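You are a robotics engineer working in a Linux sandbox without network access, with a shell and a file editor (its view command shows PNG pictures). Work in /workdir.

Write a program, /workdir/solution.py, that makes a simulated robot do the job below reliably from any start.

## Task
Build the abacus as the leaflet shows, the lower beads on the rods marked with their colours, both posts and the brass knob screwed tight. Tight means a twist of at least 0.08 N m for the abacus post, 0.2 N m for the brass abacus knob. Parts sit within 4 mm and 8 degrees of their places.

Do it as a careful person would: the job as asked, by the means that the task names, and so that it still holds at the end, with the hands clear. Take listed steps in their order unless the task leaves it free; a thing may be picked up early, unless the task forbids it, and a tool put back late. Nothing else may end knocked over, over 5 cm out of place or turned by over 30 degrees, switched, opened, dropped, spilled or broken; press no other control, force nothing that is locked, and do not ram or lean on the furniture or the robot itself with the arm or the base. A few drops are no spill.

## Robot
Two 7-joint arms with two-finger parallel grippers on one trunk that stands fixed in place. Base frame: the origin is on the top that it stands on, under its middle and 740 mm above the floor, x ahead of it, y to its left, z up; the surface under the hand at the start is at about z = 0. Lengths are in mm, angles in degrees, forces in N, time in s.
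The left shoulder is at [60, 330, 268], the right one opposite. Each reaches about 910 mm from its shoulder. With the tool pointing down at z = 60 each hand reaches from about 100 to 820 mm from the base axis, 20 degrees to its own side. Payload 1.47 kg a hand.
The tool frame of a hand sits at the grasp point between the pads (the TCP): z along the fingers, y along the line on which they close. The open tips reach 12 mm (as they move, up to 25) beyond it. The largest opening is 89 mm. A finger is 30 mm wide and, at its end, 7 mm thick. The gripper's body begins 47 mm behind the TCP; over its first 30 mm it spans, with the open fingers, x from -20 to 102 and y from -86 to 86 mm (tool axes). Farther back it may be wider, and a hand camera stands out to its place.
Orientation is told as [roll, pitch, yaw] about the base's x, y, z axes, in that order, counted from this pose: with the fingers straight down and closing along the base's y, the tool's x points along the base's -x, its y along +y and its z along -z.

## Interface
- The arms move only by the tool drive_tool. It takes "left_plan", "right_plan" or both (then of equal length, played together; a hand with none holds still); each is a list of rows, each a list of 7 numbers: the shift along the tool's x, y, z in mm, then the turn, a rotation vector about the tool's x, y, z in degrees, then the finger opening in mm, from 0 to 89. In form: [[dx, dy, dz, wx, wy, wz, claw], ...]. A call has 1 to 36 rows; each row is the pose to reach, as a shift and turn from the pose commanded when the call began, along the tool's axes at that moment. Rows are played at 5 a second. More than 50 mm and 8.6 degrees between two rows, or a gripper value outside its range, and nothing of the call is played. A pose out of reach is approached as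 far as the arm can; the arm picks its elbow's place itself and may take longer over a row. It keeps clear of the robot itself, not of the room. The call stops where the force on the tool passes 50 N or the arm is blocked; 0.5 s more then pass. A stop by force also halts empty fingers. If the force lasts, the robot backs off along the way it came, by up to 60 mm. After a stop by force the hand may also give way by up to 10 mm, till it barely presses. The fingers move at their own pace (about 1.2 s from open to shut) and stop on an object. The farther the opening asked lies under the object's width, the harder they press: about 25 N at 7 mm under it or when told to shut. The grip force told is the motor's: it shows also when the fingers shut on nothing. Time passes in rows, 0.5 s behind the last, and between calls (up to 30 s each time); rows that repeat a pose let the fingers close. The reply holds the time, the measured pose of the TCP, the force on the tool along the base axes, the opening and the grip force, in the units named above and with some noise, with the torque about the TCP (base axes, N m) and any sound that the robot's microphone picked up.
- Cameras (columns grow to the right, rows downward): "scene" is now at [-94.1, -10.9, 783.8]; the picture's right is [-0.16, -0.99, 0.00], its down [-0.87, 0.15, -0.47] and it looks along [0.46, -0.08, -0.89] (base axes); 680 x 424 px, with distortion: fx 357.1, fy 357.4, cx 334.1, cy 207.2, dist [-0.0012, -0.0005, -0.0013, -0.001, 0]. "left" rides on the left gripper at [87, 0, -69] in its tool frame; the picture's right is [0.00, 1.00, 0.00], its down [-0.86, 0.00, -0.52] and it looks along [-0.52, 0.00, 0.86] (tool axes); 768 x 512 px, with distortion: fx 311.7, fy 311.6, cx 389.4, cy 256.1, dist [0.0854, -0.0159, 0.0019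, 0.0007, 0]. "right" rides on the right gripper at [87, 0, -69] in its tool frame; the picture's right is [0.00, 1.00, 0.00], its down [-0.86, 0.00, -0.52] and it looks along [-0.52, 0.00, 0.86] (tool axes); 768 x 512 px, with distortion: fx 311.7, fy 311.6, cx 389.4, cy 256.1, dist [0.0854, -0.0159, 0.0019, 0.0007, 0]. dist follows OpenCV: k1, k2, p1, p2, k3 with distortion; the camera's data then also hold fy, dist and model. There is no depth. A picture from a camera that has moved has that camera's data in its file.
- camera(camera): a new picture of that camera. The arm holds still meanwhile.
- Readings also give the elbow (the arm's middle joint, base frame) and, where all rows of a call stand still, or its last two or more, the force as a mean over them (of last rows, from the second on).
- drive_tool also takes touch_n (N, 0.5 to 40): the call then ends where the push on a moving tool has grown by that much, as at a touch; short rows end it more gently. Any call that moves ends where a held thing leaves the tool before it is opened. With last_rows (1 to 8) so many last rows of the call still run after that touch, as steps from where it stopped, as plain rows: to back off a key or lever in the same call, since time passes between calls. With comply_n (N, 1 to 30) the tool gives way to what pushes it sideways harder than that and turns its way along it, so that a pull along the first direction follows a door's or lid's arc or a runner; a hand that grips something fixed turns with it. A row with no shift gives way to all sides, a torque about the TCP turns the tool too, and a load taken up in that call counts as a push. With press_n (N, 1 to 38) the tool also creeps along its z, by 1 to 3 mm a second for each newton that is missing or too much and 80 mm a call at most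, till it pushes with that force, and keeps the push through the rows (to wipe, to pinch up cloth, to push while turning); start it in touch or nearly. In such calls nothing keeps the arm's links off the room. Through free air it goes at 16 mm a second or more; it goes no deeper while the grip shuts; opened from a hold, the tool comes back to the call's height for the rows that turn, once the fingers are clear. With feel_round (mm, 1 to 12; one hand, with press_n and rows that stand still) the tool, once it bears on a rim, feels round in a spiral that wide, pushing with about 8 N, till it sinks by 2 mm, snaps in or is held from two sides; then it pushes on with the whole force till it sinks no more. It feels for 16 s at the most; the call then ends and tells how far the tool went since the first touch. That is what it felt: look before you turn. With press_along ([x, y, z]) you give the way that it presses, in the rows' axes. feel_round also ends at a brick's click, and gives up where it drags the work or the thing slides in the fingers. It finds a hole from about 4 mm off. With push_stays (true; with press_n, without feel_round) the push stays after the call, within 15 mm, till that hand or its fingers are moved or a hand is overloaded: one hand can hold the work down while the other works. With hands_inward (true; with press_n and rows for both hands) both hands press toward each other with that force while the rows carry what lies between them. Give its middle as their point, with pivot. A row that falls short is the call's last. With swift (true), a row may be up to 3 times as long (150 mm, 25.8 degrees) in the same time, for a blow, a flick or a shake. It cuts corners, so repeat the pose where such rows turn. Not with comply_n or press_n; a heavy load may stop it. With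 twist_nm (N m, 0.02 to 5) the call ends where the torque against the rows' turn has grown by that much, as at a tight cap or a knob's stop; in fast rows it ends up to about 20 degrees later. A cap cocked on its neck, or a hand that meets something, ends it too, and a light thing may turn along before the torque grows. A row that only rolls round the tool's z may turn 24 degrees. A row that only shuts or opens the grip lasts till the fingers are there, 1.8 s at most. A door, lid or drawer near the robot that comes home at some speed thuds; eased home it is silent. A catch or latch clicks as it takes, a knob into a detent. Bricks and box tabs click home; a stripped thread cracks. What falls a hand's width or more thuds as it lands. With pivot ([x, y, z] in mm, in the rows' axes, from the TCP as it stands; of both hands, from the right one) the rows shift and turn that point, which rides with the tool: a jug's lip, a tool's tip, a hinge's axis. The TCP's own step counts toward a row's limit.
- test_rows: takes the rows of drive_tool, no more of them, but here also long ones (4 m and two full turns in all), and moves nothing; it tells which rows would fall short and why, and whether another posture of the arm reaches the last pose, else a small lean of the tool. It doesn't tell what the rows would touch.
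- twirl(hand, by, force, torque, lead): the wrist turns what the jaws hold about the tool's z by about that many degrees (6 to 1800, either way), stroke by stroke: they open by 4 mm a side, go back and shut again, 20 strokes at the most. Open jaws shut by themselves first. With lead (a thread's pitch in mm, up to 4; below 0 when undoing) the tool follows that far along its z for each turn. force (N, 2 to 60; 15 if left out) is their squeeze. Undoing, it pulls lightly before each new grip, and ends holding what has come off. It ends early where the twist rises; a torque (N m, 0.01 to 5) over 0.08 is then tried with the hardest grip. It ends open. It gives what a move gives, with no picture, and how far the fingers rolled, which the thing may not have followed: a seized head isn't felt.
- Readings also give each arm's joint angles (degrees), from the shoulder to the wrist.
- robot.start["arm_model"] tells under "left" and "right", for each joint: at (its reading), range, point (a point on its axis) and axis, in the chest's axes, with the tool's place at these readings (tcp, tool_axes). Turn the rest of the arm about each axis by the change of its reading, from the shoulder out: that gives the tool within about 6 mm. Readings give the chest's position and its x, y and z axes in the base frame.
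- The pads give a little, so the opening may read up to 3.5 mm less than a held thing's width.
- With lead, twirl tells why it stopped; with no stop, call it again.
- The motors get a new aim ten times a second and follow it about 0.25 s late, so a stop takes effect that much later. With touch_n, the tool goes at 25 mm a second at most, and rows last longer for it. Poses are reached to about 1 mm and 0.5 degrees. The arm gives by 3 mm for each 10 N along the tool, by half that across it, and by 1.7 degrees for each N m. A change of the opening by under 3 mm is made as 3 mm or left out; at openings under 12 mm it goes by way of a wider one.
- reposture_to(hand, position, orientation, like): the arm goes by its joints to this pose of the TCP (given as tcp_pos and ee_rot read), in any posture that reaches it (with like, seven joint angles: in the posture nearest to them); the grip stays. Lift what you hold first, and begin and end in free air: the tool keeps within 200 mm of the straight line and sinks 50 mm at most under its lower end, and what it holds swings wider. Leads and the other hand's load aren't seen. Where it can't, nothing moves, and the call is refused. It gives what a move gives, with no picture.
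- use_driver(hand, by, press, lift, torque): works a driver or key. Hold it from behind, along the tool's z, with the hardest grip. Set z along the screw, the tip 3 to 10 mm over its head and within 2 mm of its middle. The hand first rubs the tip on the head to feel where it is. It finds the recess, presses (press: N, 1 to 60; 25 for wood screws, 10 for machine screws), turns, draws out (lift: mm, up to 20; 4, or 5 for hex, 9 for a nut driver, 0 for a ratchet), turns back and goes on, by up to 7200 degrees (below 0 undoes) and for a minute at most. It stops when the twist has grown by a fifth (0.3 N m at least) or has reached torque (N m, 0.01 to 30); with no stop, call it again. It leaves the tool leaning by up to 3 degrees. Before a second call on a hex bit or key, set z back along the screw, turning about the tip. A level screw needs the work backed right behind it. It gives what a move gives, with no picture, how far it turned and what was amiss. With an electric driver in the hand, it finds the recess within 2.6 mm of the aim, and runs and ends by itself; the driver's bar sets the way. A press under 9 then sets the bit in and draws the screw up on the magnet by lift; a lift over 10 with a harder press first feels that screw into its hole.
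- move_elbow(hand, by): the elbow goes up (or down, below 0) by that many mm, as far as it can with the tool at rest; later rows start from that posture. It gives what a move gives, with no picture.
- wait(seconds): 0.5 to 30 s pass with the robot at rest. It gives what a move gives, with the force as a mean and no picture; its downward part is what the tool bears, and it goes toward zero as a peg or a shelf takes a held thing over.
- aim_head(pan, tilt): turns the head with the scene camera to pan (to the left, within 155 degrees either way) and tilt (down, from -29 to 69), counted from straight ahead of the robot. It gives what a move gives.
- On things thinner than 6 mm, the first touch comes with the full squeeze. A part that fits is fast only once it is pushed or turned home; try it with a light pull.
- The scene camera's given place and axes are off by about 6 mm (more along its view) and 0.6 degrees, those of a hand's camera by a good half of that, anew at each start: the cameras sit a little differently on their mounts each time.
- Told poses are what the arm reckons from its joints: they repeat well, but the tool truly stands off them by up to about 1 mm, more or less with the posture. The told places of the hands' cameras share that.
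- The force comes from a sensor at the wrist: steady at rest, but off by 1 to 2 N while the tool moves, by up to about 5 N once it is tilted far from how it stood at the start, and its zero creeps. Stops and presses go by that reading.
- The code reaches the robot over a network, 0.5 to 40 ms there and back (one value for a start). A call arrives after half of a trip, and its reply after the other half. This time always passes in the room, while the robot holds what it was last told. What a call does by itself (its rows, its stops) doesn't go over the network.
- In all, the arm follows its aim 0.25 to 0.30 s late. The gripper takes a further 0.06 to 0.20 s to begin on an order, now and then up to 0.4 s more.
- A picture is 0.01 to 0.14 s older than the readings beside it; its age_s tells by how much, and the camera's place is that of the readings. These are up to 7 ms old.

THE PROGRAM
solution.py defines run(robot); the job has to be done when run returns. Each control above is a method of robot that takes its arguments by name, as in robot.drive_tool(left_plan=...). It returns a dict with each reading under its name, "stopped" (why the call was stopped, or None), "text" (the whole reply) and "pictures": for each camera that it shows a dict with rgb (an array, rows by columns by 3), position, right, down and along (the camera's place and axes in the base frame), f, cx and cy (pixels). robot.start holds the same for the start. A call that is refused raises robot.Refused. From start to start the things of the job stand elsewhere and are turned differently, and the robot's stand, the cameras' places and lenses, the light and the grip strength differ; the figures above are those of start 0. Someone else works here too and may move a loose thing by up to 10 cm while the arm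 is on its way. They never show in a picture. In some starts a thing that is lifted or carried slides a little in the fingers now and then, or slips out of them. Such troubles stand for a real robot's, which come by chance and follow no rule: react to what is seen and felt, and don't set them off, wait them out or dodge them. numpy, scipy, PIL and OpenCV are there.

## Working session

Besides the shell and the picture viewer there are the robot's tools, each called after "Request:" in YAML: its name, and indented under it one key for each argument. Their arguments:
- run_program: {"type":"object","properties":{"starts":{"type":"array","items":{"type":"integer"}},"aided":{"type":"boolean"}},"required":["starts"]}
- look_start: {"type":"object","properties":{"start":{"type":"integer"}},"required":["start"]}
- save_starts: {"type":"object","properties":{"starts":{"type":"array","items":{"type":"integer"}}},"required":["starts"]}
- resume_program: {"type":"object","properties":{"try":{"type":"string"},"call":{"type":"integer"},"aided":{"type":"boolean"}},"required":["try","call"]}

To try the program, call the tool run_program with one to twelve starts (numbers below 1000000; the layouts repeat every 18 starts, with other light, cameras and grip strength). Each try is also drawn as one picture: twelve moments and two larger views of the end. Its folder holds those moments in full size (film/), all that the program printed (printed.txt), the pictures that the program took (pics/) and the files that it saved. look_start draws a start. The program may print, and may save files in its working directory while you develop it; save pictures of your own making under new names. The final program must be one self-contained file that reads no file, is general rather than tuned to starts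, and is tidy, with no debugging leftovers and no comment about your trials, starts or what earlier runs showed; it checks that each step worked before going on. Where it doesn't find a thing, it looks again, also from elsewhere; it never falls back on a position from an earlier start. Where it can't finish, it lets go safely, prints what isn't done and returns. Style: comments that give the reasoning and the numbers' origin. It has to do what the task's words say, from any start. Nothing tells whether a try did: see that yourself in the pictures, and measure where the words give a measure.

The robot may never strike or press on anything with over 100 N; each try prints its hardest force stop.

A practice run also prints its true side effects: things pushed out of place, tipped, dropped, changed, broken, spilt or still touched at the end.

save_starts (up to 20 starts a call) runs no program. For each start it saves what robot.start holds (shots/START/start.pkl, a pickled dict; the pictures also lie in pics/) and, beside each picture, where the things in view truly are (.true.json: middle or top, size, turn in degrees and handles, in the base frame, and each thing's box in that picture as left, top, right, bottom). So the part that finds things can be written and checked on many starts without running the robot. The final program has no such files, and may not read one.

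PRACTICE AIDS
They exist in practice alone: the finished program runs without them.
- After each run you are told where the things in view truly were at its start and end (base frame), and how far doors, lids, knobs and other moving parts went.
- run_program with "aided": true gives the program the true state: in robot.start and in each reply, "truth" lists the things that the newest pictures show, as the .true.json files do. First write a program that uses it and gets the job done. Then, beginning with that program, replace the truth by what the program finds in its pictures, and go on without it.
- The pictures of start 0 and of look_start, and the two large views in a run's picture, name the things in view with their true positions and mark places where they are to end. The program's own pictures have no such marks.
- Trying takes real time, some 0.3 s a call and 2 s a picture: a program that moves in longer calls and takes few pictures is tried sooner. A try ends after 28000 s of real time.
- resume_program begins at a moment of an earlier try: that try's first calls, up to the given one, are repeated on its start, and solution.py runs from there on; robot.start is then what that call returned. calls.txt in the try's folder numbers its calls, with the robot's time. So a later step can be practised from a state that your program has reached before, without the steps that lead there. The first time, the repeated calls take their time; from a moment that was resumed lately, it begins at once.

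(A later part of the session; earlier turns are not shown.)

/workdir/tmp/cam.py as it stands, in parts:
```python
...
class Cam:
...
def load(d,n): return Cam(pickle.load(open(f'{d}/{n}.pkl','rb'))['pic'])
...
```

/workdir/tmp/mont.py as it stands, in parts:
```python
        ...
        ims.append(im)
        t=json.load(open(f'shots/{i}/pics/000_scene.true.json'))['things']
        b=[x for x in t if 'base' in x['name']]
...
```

```bash
cd /workdir && cat dev/e6.py && cat tmp/cam.py tmp/sheet.py && cat shots/0/pics/000_scene.true.json | head -80
```

```text
import sys
def run(robot):
    sys.stdout=open('log.txt','w')
    b=Bot(robot); s=robot.start
    K={h:Kin(s['arm_model'][h],np.array(s['chest position'])) for h in('left','right')}
    def toq(h,q):
        t,R,P,A=K[h].fk(q)
        r=robot.reposture_to(hand=h,position=[float(x) for x in t[0]],orientation=rpy(R[0]),like=[float(x) for x in q])
        b.last=r; b.cmd[h]=(t[0],R[0]); b.show(h)
    def sol(h,p,R):
        sg=1 if h=='right' else -1
        q,e=K[h].ik(np.array(p,float),R,[sg*np.degrees(np.arctan2(p[1]+sg*330,p[0]-60)),0,0,120,0,60,0]); return q[0]
    def top(h,p,R): toq(h,sol(h,p,R))
    def settle(h,p,n=2):
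        for i in range(n):
            e=np.array(p)-b.meas(h)[0]; print('settle',e.round(1)); b.go(h,b.cmd[h][0]+e)
    def rows(h,rr,**kw):
        r=robot.drive_tool(**{h+'_plan':[[float(x) for x in q] for q in rr]},**kw); b.last=r; b.show(h); extra(r); return r
    def screw(h,w,lead,torque,n,push):
        for i in range(n):
            r=rows(h,[[0,0,push,0,0,0,0]])
            r=rows(h,[[0,0,0,0,0,23.5*k,0] for k in range(1,13)],twist_nm=torque)
            if r['stopped']:
                for j in range(3):
                    r=rows(h,[[0,0,0,0,0,0,0]]*3)
                for j in range(4):
                    r=rows(h,[[0,0,0,0,0,2*k,0] for k in range(1,4)])
                rows(h,[[0,0,0,0,0,0,w+9]]); return
            rows(h,[[0,0,0,0,0,0,w+9]])
            rows(h,[[0,0,0,0,0,-23.5*k,w+9] for k in range(1,13)])
            rows(h,[[0,0,0,0,0,0,0]])
    def yaw_for(p,q7): return np.degrees(np.arctan2(p[1]+330,p[0]-60))+180-q7
    h='right'
    if abs(s['pictures']['scene']['f']-357.1)<.1:
        top('right',[380,-30,420],ori(90))
        R=ori(-90,-59); top('left',np.array([380,290,500])-R@np.array([87,0,-69.]),R)
        b.go(h,gap=36); b.pic('left','side36')
        top('right',[380,-30,420],ori(180))
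        for g in (89,50,36,10):
            b.go(h,gap=g); b.pic('left',f'front{g}')
        top('right',[380,-30,420],ori(270)); b.pic('left','side10')
    toq('left',np.array([0,-10,0,35,0,40,0.]))
    for src,dst in (((520,-310),(380,-179)),((520,-370),(380,-17))):
        top(h,[*src,260],ori(yaw_for(src,-100))); b.go(h,[*src,168],gap=30); settle(h,[*src,168]); b.go(h,gap=0)
        b.go(h,[*src,200],step=8); b.go(h,[*src,390]); top(h,[*dst,390],ori(yaw_for(dst,-141))); b.go(h,[*dst,196]); settle(h,[*dst,196])
        extra(b.go(h,b.cmd[h][0]-[0,0,16],step=2,touch_n=3))
        screw(h,10,1,0.1,8,0.8)
        b.cmd[h]=b.meas(h); b.gap[h]=19; b.go(h,[*dst,270])
    top(h,[397,-314,260],ori(214)); b.go(h,[397,-314,50],gap=50); b.go(h,[397,-314,27],step=8); settle(h,[397,-314,27],1)
    b.go(h,gap=0); b.go(h,[397,-314,270]); top(h,[380,-98,270],ori(270)); b.go(h,[380,-98,240]); settle(h,[380,-98,240])
    extra(b.go(h,b.cmd[h][0]-[0,0,40],step=3,touch_n=5)); b.go(h,gap=40); b.go(h,[380,-98,270])
    kn=(516.6,-79.7)
    top(h,[*kn,270],ori(0)); b.go(h,[*kn,100],gap=45); b.pic(h,'knob_100'); b.go(h,[*kn,27],step=15); settle(h,[*kn,27],1); b.pic(h,'knob_pre')
    b.go(h,gap=0); b.pic(h,'knob_grip'); b.go(h,[*kn,270]); top(h,[380,-98,270],ori(yaw_for((380,-98),-141))); b.go(h,[380,-98,243]); settle(h,[380,-98,243]); b.pic(h,'knob_over')
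    extra(b.go(h,b.cmd[h][0]-[0,0,25],step=2,touch_n=3)); b.pic(h,'knob_touch')
    screw(h,b.last['right_finger_gap'],1,0.25,14,0.8); b.pic(h,'knob_done')
    b.cmd[h]=b.meas(h); b.gap[h]=40; b.go(h,[380,-98,270]); top(h,[310,-98,260],ori(5,-20)); b.pic(h,'end')
    sys.stdout.flush()
import pickle,cv2,numpy as np
class Cam:
    def __init__(s,p):
        s.rgb=p['rgb']; s.pos=np.array(p['position'],float)
        R=np.array([p['right'],p['down'],p['along']],float); u,_,v=np.linalg.svd(R); s.R=u@v
        s.K=np.array([[p['f'],0,p['cx']],[0,p.get('fy',p['f']),p['cy']],[0,0,1.]]); s.d=np.array(p.get('dist',np.zeros(5)),float)
    def px(s,P):
        P=np.asarray(P,float); q=(P-s.pos)@s.R.T
        x,y=q[...,0]/q[...,2],q[...,1]/q[...,2]; r=x*x+y*y; k1,k2,p1,p2,k3=s.d
        g=1+r*(k1+r*(k2+r*k3))
        return np.stack([s.K[0,0]*(x*g+2*p1*x*y+p2*(r+2*x*x))+s.K[0,2],s.K[1,1]*(y*g+2*p2*x*y+p1*(r+2*y*y))+s.K[1,2]],-1)
    def ray(s,uv):
        uv=np.asarray(uv,float); n=cv2.undistortPointsIter(uv.reshape(-1,1,2),s.K,s.d,None,None,(3,30,1e-9)).reshape(uv.shape)
        return np.concatenate([n,np.ones(uv.shape[:-1]+(1,))],-1)@s.R
    def plane(s,uv,z,ax=2):
        r=s.ray(uv); return s.pos+r*((z-s.pos[ax])/r[...,ax])[...,None]
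def load(d,n): return Cam(pickle.load(open(f'{d}/{n}.pkl','rb'))['pic'])
def ortho(c,o,ex,ey,w,h,res,grid=10,gam=.6):
    a=np.arange(0,w,res); b=np.arange(0,h,res)
    P=np.array(o,float)+a[None,:,None]*np.array(ex)+b[:,None,None]*np.array(ey)
    uv=c.px(P).astype(np.float32)
    im=cv2.remap(c.rgb[:,:,::-1],uv[...,0],uv[...,1],cv2.INTER_CUBIC)
    im=(255*(im/255.)**gam).astype(np.uint8)
    if grid:
        for g in np.arange(0,w,grid):
            for k in np.arange(0,h,grid): cv2.circle(im,(int(round(g/res)),int(round(k/res))),1,(255,255,0),-1)
    return im
import sys,pickle,cv2,numpy as np
d=sys.argv[1]; out=sys.argv[2]; names=sys.argv[3:]
ims=[]
for n in names:
    if n.endswith('.png'): im=cv2.imread(f'{d}/{n}')
    else: im=pickle.load(open(f'{d}/{n}.pkl','rb'))['pic']['rgb'][:,:,::-1]
    im=(255*(im/255.)**0.7).astype(np.uint8)
    im=cv2.resize(im,(768,512))
    cv2.putText(im,n,(5,20),0,.6,(0,255,255),2); ims.append(im)
if len(ims)%2: ims.append(ims[0]*0)
cv2.imwrite(out,np.vstack([np.hstack(ims[j:j+2]) for j in range(0,len(ims),2)]))
{"time_s": 0.0, "things": [{"name": "toy abacus base", "centre": [380.0, -98.0, 103.0], "size": [220.0, 90.0, 206.0], "yaw": -90.0, "tilt": 0, "foot_top_z": [0.0, 206.0], "box": [292, 128, 383, 202]}, {"name": "green abacus bead", "centre": [197.0, -161.0, 10.0], "size": [36.0, 34.0, 20.0], "yaw": -179.0, "tilt": 0, "foot_top_z": [0.0, 20.0], "box": [370, 235, 386, 251]}, {"name": "green abacus bead", "centre": [356.0, 79.0, 10.0], "size": [36.0, 34.0, 20.0], "yaw": -21.0, "tilt": 0, "foot_top_z": [0.0, 20.0], "box": [261, 192, 276, 206]}, {"name": "green abacus bead", "centre": [239.0, -105.0, 10.0], "size": [36.0, 34.0, 20.0], "yaw": -108.0, "tilt": 0, "foot_top_z": [0.0, 20.0], "box": [343, 223, 358, 238]}, {"name": "green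 abacus bead", "centre": [295.0, 263.0, 10.0], "size": [36.0, 34.0, 20.0], "yaw": 117.0, "tilt": 0, "foot_top_z": [0.0, 20.0], "box": [183, 226, 199, 241]}, {"name": "yellow abacus bead", "centre": [76.0, -198.0, 10.0], "size": [36.0, 34.0, 20.0], "yaw": -72.0, "tilt": 0, "foot_top_z": [0.0, 20.0], "box": [399, 283, 417, 301]}, {"name": "yellow abacus bead", "centre": [294.0, -21.0, 10.0], "size": [36.0, 34.0, 20.0], "yaw": 100.0, "tilt": 0, "foot_top_z": [0.0, 20.0], "box": [304, 207, 319, 222]}, {"name": "yellow abacus bead", "centre": [524.0, -153.0, 10.0], "size": [36.0, 34.0, 20.0], "yaw": -136.0, "tilt": 0, "foot_top_z": [0.0, 20.0], "box": [342, 127, 355, 139]}, {"name": "yellow abacus bead", "centre": [76.0, 222.0, 10.0], "size": [36.0, 34.0, 20.0], "yaw": 172.0, "tilt": 0, "foot_top_z": [0.0, 20.0], "box": [200, 317, 219, 336]}, {"name": "blue abacus bead", "centre": [104.0, 84.0, 10.0], "size": [36.0, 34.0, 20.0], "yaw": -24.0, "tilt": 0, "foot_top_z": [0.0, 20.0], "box": [267, 292, 285, 311]}, {"name": "blue abacus bead", "centre": [448.0, -451.0, 10.0], "size": [36.0, 34.0, 20.0], "yaw": 137.0, "tilt": 0, "foot_top_z": [0.0, 20.0], "box": [455, 134, 469, 146]}, {"name": "blue abacus bead", "centre": [213.0, 18.0, 10.0], "size": [36.0, 34.0, 20.0], "yaw": -172.0, "tilt": 0, "foot_top_z": [0.0, 20.0], "box": [291, 241, 307, 257]}, {"name": "blue abacus bead", "centre": [379.0, 256.0, 10.0], "size": [36.0, 34.0, 20.0], "yaw": -140.0, "tilt": 0, "foot_top_z": [0.0, 20.0], "box": [186, 195, 202, 209]}, {"name": "red abacus bead", "centre": [196.0, -386.0, 10.0], "size": [36.0, 34.0, 20.0], "yaw": 123.0, "tilt": 0, "foot_top_z": [0.0, 20.0], "box": [463, 220, 480, 236]}, {"name": "red abacus bead", "centre": [142.0, 184.0, 10.0], "size": [36.0, 34.0, 20.0], "yaw":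 -100.0, "tilt": 0, "foot_top_z": [0.0, 20.0], "box": [219, 283, 236, 301]}, {"name": "red abacus bead", "centre": [501.0, 28.0, 10.0], "size": [36.0, 34.0, 20.0], "yaw": 97.0, "tilt": 0, "foot_top_z": [0.0, 20.0], "box": [276, 143, 290, 155]}]}
```

View /workdir/start0/pics/000_scene.png

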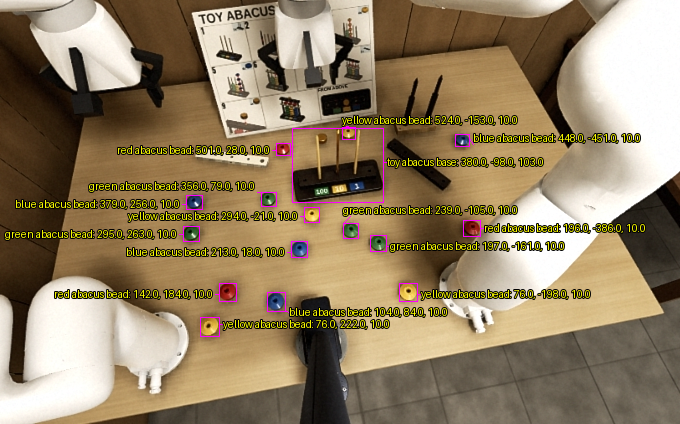

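```bash
cd /workdir && ls runs/007_start8 runs/008_start0 runs/006_start0 runs/005_start0 runs/004_start0 pics tmp; python3 - <<'E'
import cv2,numpy as np,pickle
ims=[]
for i in range(18):
    s=pickle.load(open(f'shots/{i}/start.pkl','rb'))
    im=s['pictures']['scene']['rgb'][:,:,::-1].copy()
    cv2.putText(im,str(i),(5,25),0,.9,(0,255,255),2)
    ims.append(im)
for k in range(3):
    cv2.imwrite(f'tmp/sc{k}.png',np.vstack([np.hstack(ims[k*6+j:k*6+j+2]) for j in (0,2,4)]))
E
```

```text
pics:

runs/004_start0:
base_a.pkl
base_b.pkl
base_c.pkl
base_d.pkl
base_top.pkl
bead_100.pkl
bead_25.pkl
bead_50.pkl
beam_a.pkl
beam_b.pkl
calls.txt
film
film.png
knob_a.pkl
pics
post_a.pkl
post_b.pkl
post_c.pkl
printed.txt
rail_a.pkl
rail_b.pkl
solution.py

runs/005_start0:
calls.txt
film
film.png
pics
post_felt.pkl
post_grip.pkl
post_over.pkl
post_pre.pkl
post_touch.pkl
post_tw0.pkl
post_tw1.pkl
post_up.pkl
post_up2.pkl
printed.txt
solution.py

runs/006_start0:
all_done.pkl
b_done.pkl
b_grip.pkl
b_on.pkl
b_over.pkl
beam_done.pkl
beam_grip.pkl
beam_on.pkl
beam_over.pkl
beam_pre.pkl
calls.txt
film
film.png
g_done.pkl
g_grip.pkl
g_on.pkl
g_over.pkl
pics
printed.txt
r_done.pkl
r_grip.pkl
r_on.pkl
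r_over.pkl
rail_done.pkl
rail_grip.pkl
rail_on.pkl
rail_over.pkl
rail_pre.pkl
solution.py
y_done.pkl
y_grip.pkl
y_on.pkl
y_over.pkl

runs/007_start8:
base_r.pkl
calls.txt
film
film.png
mast_a.pkl
pics
pl.pkl
pr.pkl
printed.txt
rb.pkl
rb2.pkl
rl.pkl
rr.pkl
sl.pkl
solution.py
sr.pkl

runs/008_start0:
calls.txt
end.pkl
film
film.png
front10.pkl
front36.pkl
front50.pkl
front89.pkl
knob_100.pkl
knob_done.pkl
knob_grip.pkl
knob_over.pkl
knob_pre.pkl
knob_touch.pkl
log.txt
pics
printed.txt
side10.pkl
side36.pkl
solution.py

tmp:
a.png
b.png
c.png
cam.py
k.py
m0.png
m1.png
m2.png
mont.py
sheet.py
```

View /workdir/tmp/sc0.png

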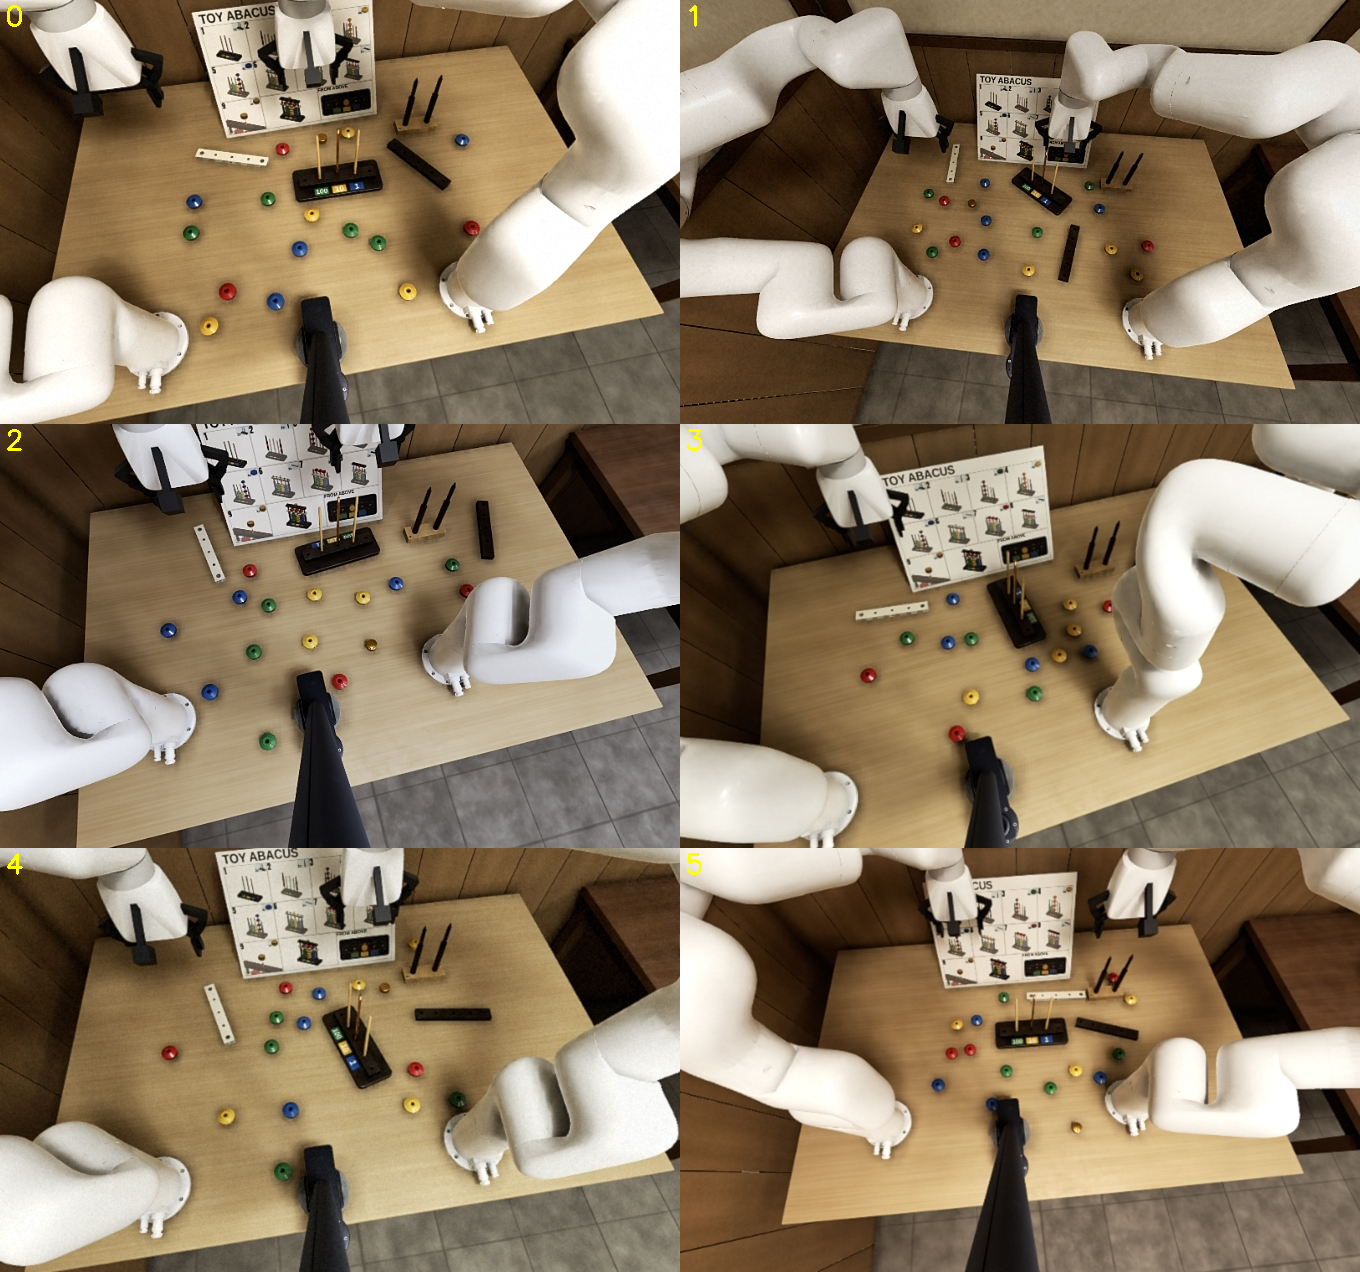

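View /workdir/tmp/sc1.png

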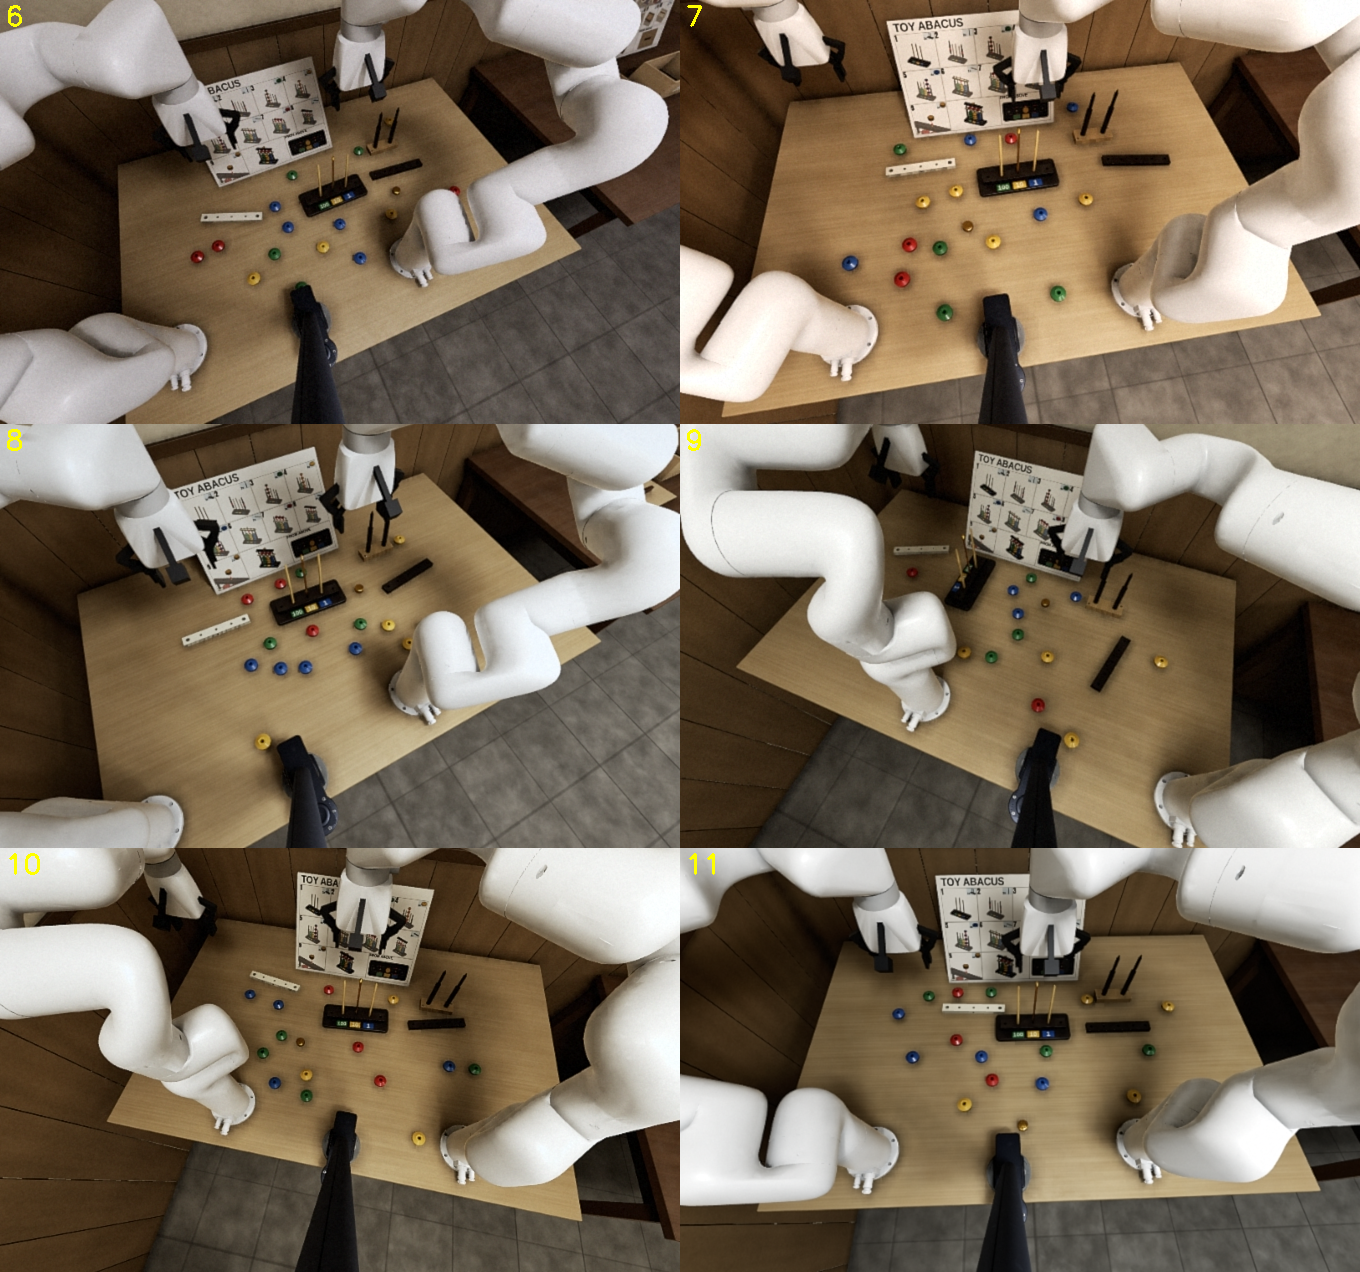

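View /workdir/tmp/sc2.png

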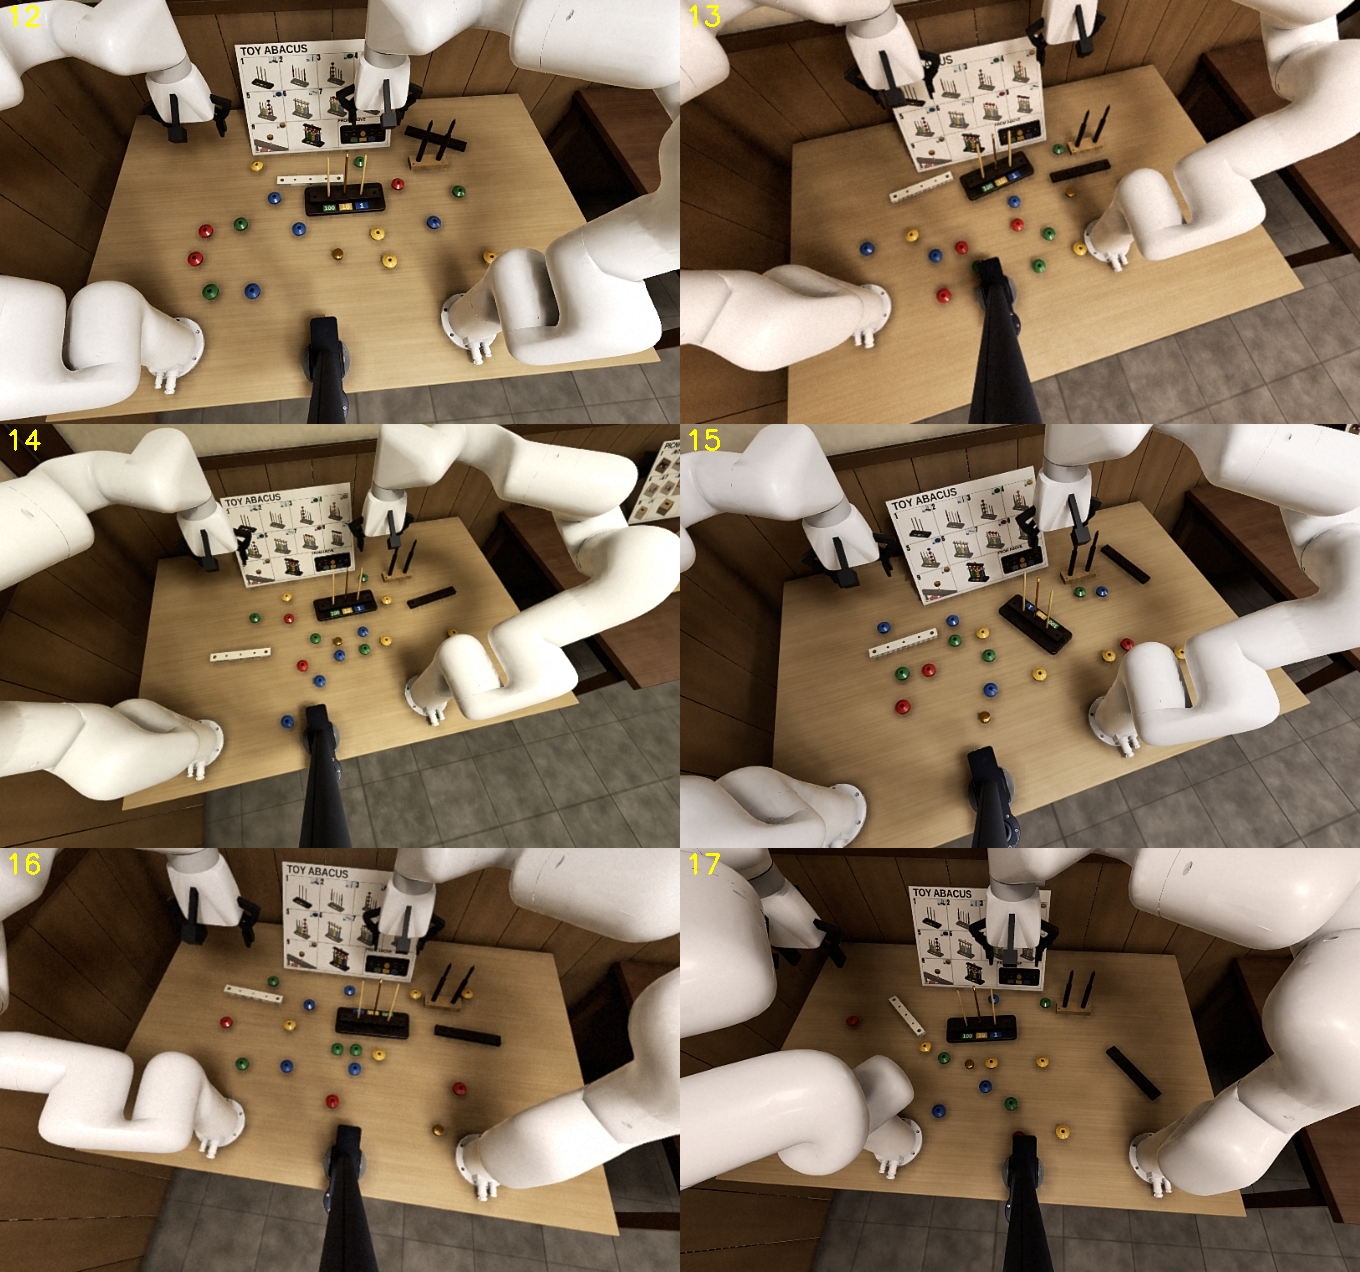

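```bash
cd /workdir && python3 tmp/sheet.py runs/004_start0 tmp/a.png base_top base_a base_b base_c knob_a post_a && python3 tmp/sheet.py runs/008_start0 tmp/b.png knob_100 knob_grip knob_over end; sed -n 1,200p runs/005_start0/printed.txt | cut -c1-420 | grep -n -i -B2 -A2 "rolled" | head -40
```

```text
15-   >> {'left_mean force': [0.08, -0.06, -0.1], 'right_mean force': [-1.61, -0.45, 7.61], "right joints allow a turn about the tool's z of": [340.0, -70.0], 'the right tool went since the first touch': [-4.1, -10.1, -0.4]}
16-right t 94.4 pos [376.1, -189.1, 180.2] rot [-0.1, 0.0, 50.2] F [-0.1, 0.1, 0.1] T [-0.04, -0.02, -0.01] gap 15.6 0.1 q [-5.2, -23.5, 27.8, 145.6, 12.9, 56.0, 143.1] []
17:   >> {'left_mean force': [0.1, -0.01, -0.2], 'right_mean force': [0.3, 0.22, -0.45], 'fingers rolled': 1210.0, 'strokes': 7}
18-right t 150.0 pos [376.6, -189.3, 179.2] rot [0.1, 0.0, 176.2] F [0.2, 0.1, 0.0] T [-0.01, 0.03, -0.01] gap 15.6 0.1 q [9.8, -21.2, 13.6, 145.9, 5.9, 54.9, 23.0] []
19:   >> {'stopped': 'the twist at the wrist rose to the torque asked for', 'left_mean force': [0.06, -0.08, -0.25], 'right_mean force': [0.12, 0.09, 0.09], 'fingers rolled': 403.0, 'strokes': 7}
20-Traceback (most recent call last):
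21-  File "<frozen runpy>", line 203, in _run_module_as_main
```

View /workdir/tmp/a.png

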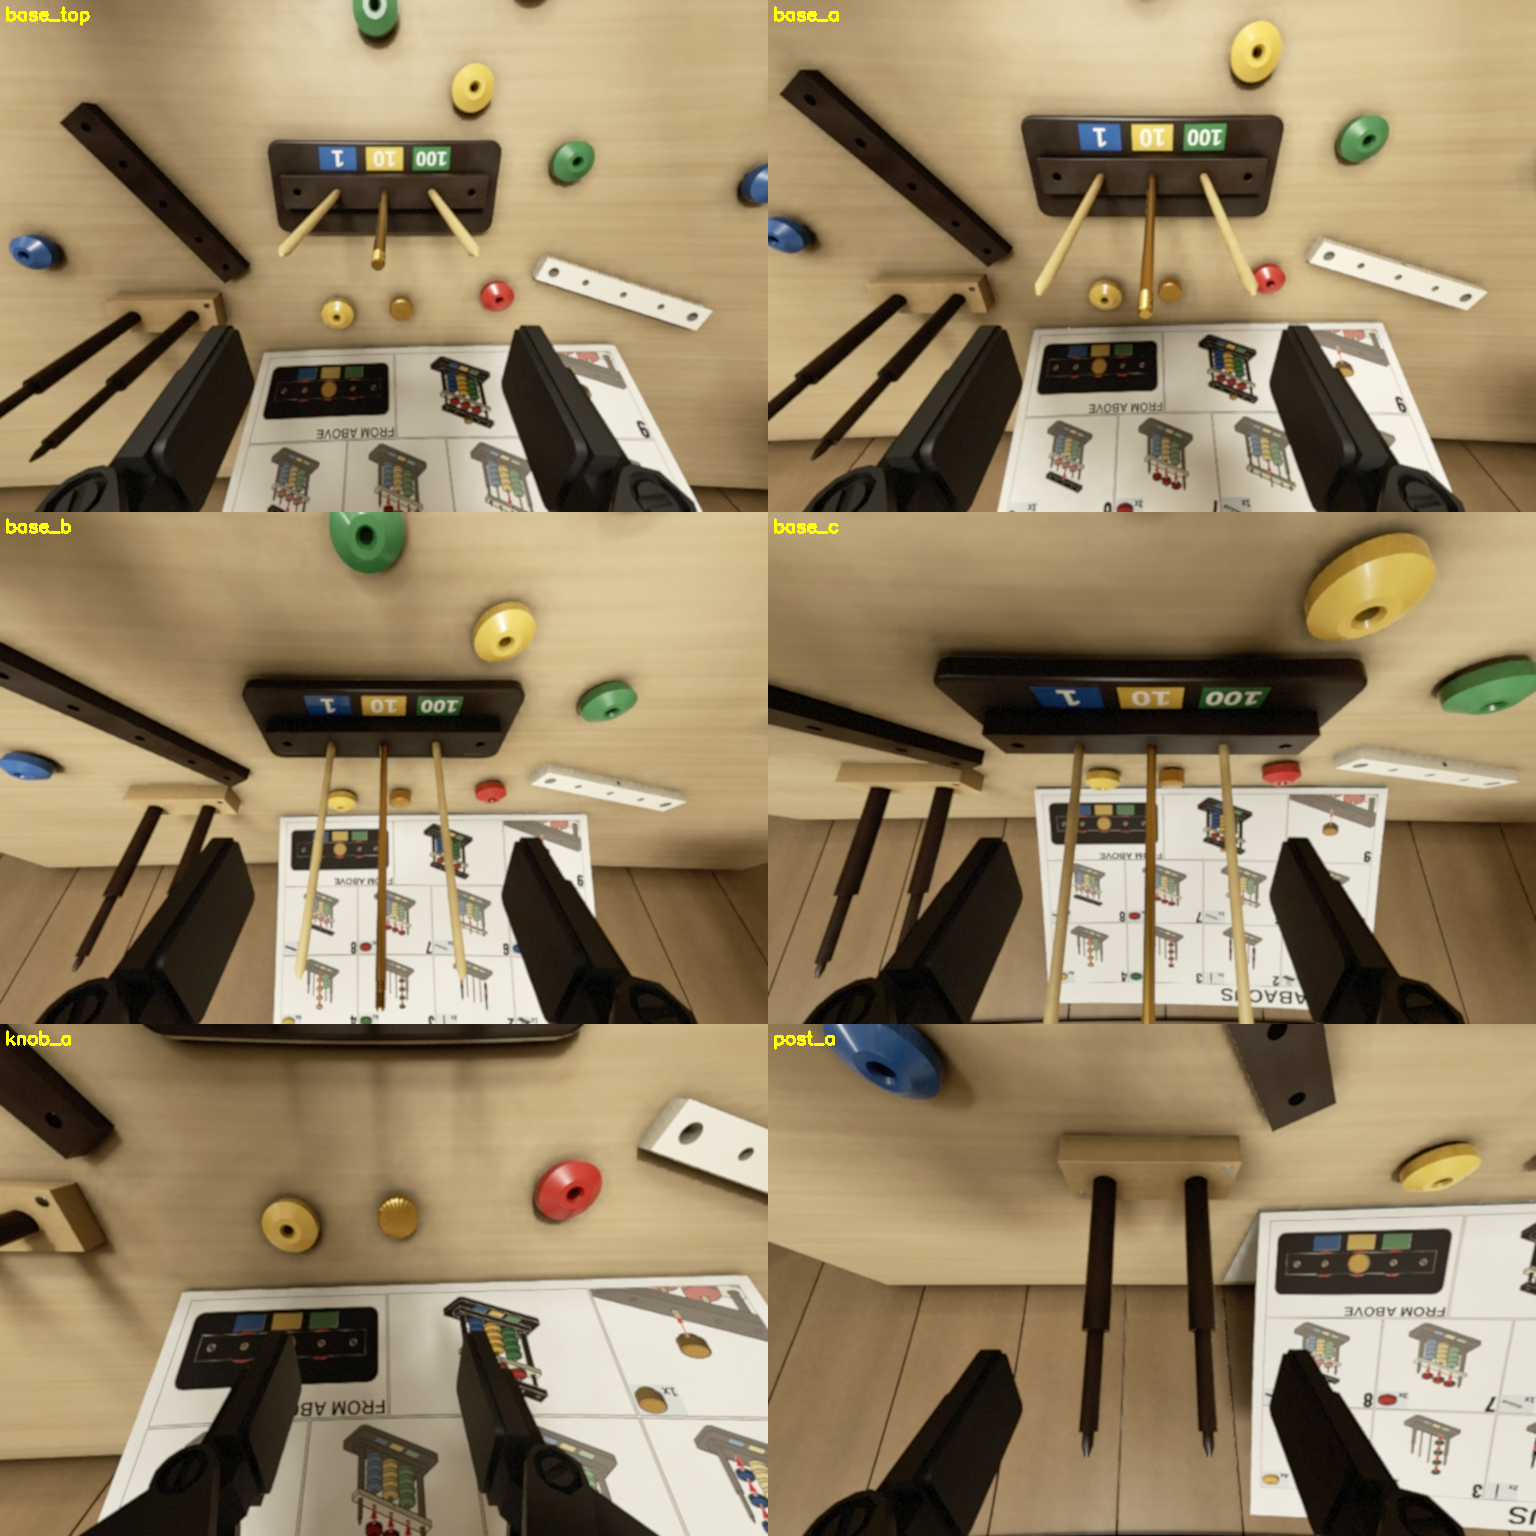

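View /workdir/tmp/b.png

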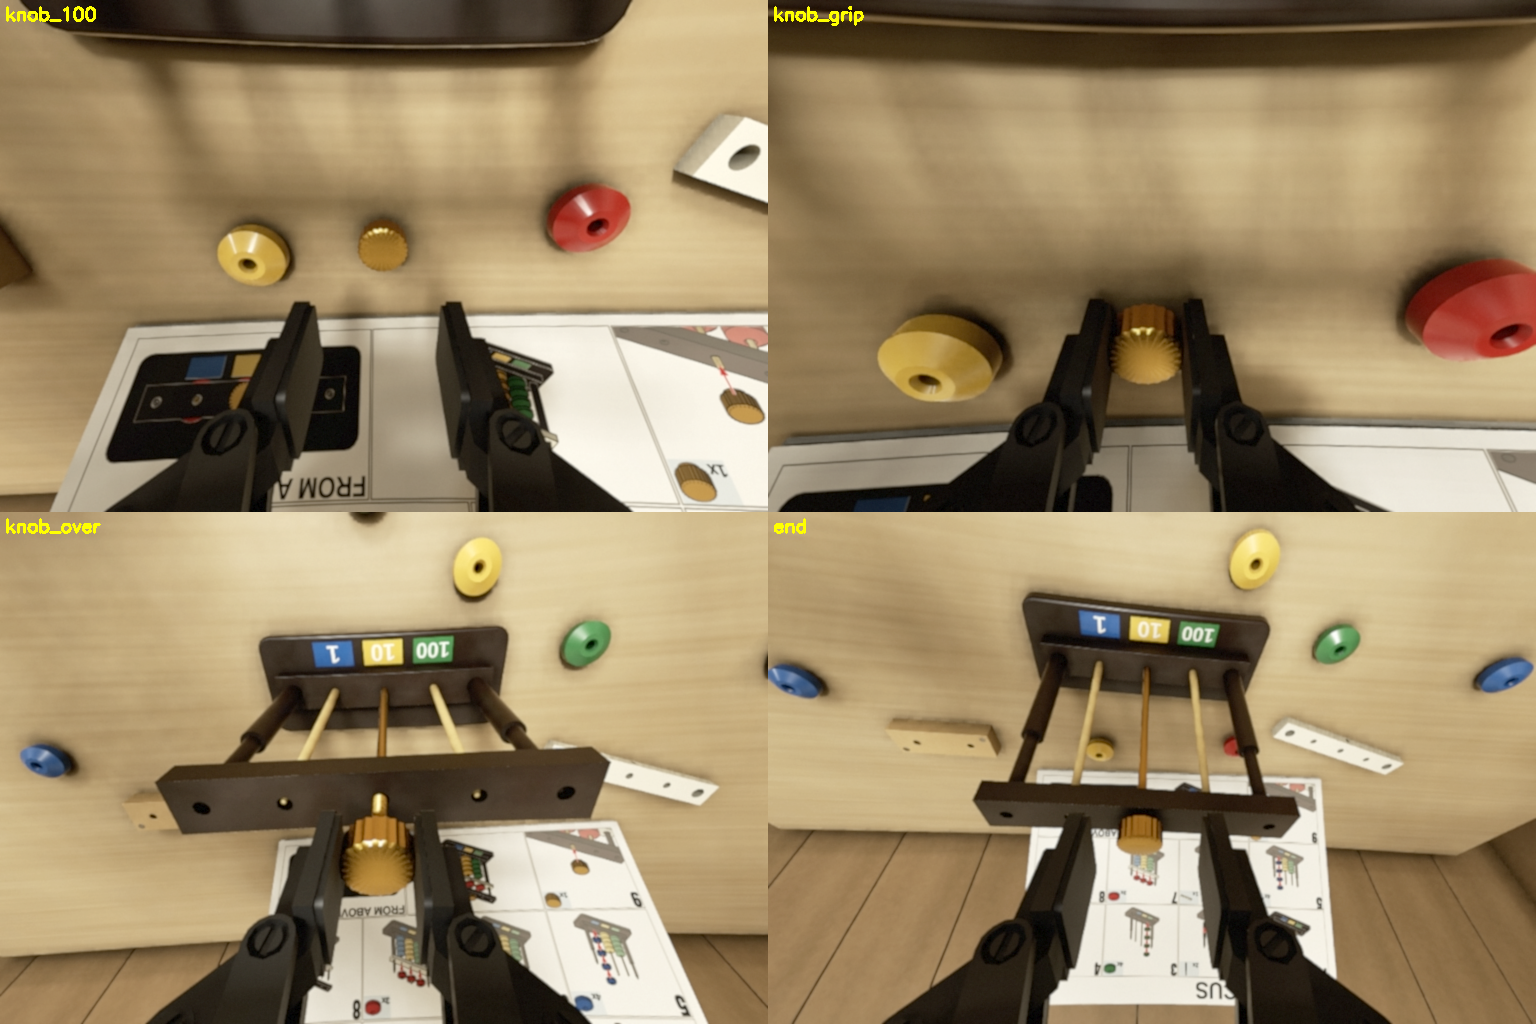

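```bash
cd /workdir && cat > tmp/col.py <<'E'
import sys; sys.path.insert(0,'tmp')
from cam import *
import json,glob
import matplotlib; matplotlib.use('Agg')
import matplotlib.pyplot as plt
E
python3 -c "import matplotlib" 2>&1 | tail -1
cat > tmp/col.py <<'E'
import sys; sys.path.insert(0,'tmp')
from cam import *
import json,glob
s=pickle.load(open('shots/3/start.pkl','rb'))
print({k:v for k,v in s['pictures']['left'].items() if k!='rgb'})
cv=np.full((700,1400,3),255,np.uint8)
C={'red':(0,0,255),'green':(0,160,0),'blue':(255,0,0),'yellow':(0,200,230)}
for i in range(18):
    s=pickle.load(open(f'shots/{i}/start.pkl','rb'))
    th=json.load(open(f'shots/{i}/pics/000_scene.true.json'))['things']
    out=[]
    for cn in ('scene','left','right'):
        c=Cam(s['pictures'][cn]); im=cv2.GaussianBlur(c.rgb.astype(np.float32),(0,0),.8)
        g=np.stack(np.meshgrid(np.arange(100,550,5.),np.arange(-400,380,5.),[0.]),-1).reshape(-1,3)
        uv=c.px(g); z=(g-c.pos)@c.R[2]; ok=(z>.45*np.linalg.norm(g-c.pos,axis=1))&(uv[:,0]>0)&(uv[:,1]>0)&(uv[:,0]<im.shape[1]-1)&(uv[:,1]<im.shape[0]-1)
        px=im[uv[ok,1].astype(int),uv[ok,0].astype(int)]
        m=(px[:,0]>1.25*px[:,2])&(px.sum(1)>120); T=np.median(px[m],0); out.append(T.round())
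        def plot(p,col):
            n=np.log((p+8)/(T+8)); u=n[:,0]-n[:,1]; v=n[:,2]-n[:,1]; L=n[:,:2].mean(1)
            for a,b,l in zip(u,v,L):
                cv2.circle(cv,(int(300+a*170),int(400-b*200)),1,col,-1)
                cv2.circle(cv,(int(1250+l*200),int(400-b*200)),1,col,-1)
        plot(px[::40],(150,150,150))
        for t in th:
            k=t['name'].split()[0]
            if k not in C: continue
            p=np.array(t['centre'])+[0,0,4]
            if (p-c.pos)@c.R[2]<.45*np.linalg.norm(p-c.pos): continue
            a=np.arange(8)*np.pi/4; uv=c.px(p+9*np.stack([np.cos(a),np.sin(a),0*a],1))
            if uv.min()<0 or uv[:,0].max()>im.shape[1]-1 or uv[:,1].max()>im.shape[0]-1: continue
            plot(im[uv[:,1].astype(int),uv[:,0].astype(int)],C[k])
    print(i,*out)
for x in np.arange(-1.5,2.1,.5): cv2.line(cv,(int(300+x*170),0),(int(300+x*170),700),(200,200,200)); cv2.putText(cv,str(x),(int(300+x*170),690),0,.4,(0,0,0))
for x in np.arange(-2.5,.6,.5): cv2.line(cv,(int(1250+x*200),0),(int(1250+x*200),700),(200,200,200)); cv2.putText(cv,str(x),(int(1250+x*200),690),0,.4,(0,0,0))
for y in np.arange(-1.5,2.1,.5): cv2.line(cv,(0,int(400-y*200)),(1400,int(400-y*200)),(200,200,200)); cv2.putText(cv,str(y),(2,int(400-y*200)),0,.4,(0,0,0))
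cv2.imwrite('tmp/a.png',cv)
E
python3 tmp/col.py
```

```text
ModuleNotFoundError: No module named 'matplotlib'
{'position': array([394.7,  93.6, 353.7]), 'right': array([1.0e-04, 1.0e+00, 1.2e-03]), 'down': array([ 8.550e-01, -8.000e-04,  5.186e-01]), 'along': array([ 0.5186,  0.001 , -0.855 ]), 'f': 311.7, 'cx': 389.4, 'cy': 256.1, 'fy': 311.6, 'dist': array([ 0.0854, -0.0159,  0.0019,  0.0007,  0.    ]), 'model': 'radial', 'age_s': 0.045}
0 [163. 130.  83.] [181. 147.  98.] [168. 138.  87.]
1 [129.  99.  62.] [195. 153.  98.] [156. 124.  77.]
2 [143. 120.  89.] [158. 136. 101.] [164. 135.  98.]
3 [140. 112.  71.] [150. 120.  76.] [155. 116.  71.]
4 [163. 138.  91.] [190. 161. 110.] [176. 142.  93.]
5 [161. 124.  79.] [135. 105.  67.] [151. 121.  80.]
6 [119.  94.  64.] [142. 118.  80.] [178. 153. 110.]
7 [164. 126.  82.] [172. 144.  98.] [186. 142.  92.]
8 [137. 114.  78.] [175. 145. 102.] [176. 143.  96.]
9 [123. 100.  65.] [201. 166. 114.] [156. 128.  86.]
10 [122.  96.  60.] [199. 169. 111.] [165. 135.  86.]
11 [125. 104.  71.] [195. 142.  91.] [160. 139.  97.]
12 [156. 124.  82.] [150. 119.  78.] [154. 121.  78.]
13 [140. 105.  67.] [119.  98.  65.] [124. 100.  67.]
14 [156. 124.  77.] [165. 141.  95.] [177. 152. 103.]
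15 [144. 114.  78.] [177. 145. 102.] [180. 150. 106.]
16 [144. 111.  72.] [180. 153. 107.] [168. 139.  92.]
17 [110.  82.  51.] [168. 138.  96.] [147. 119.  80.]
```

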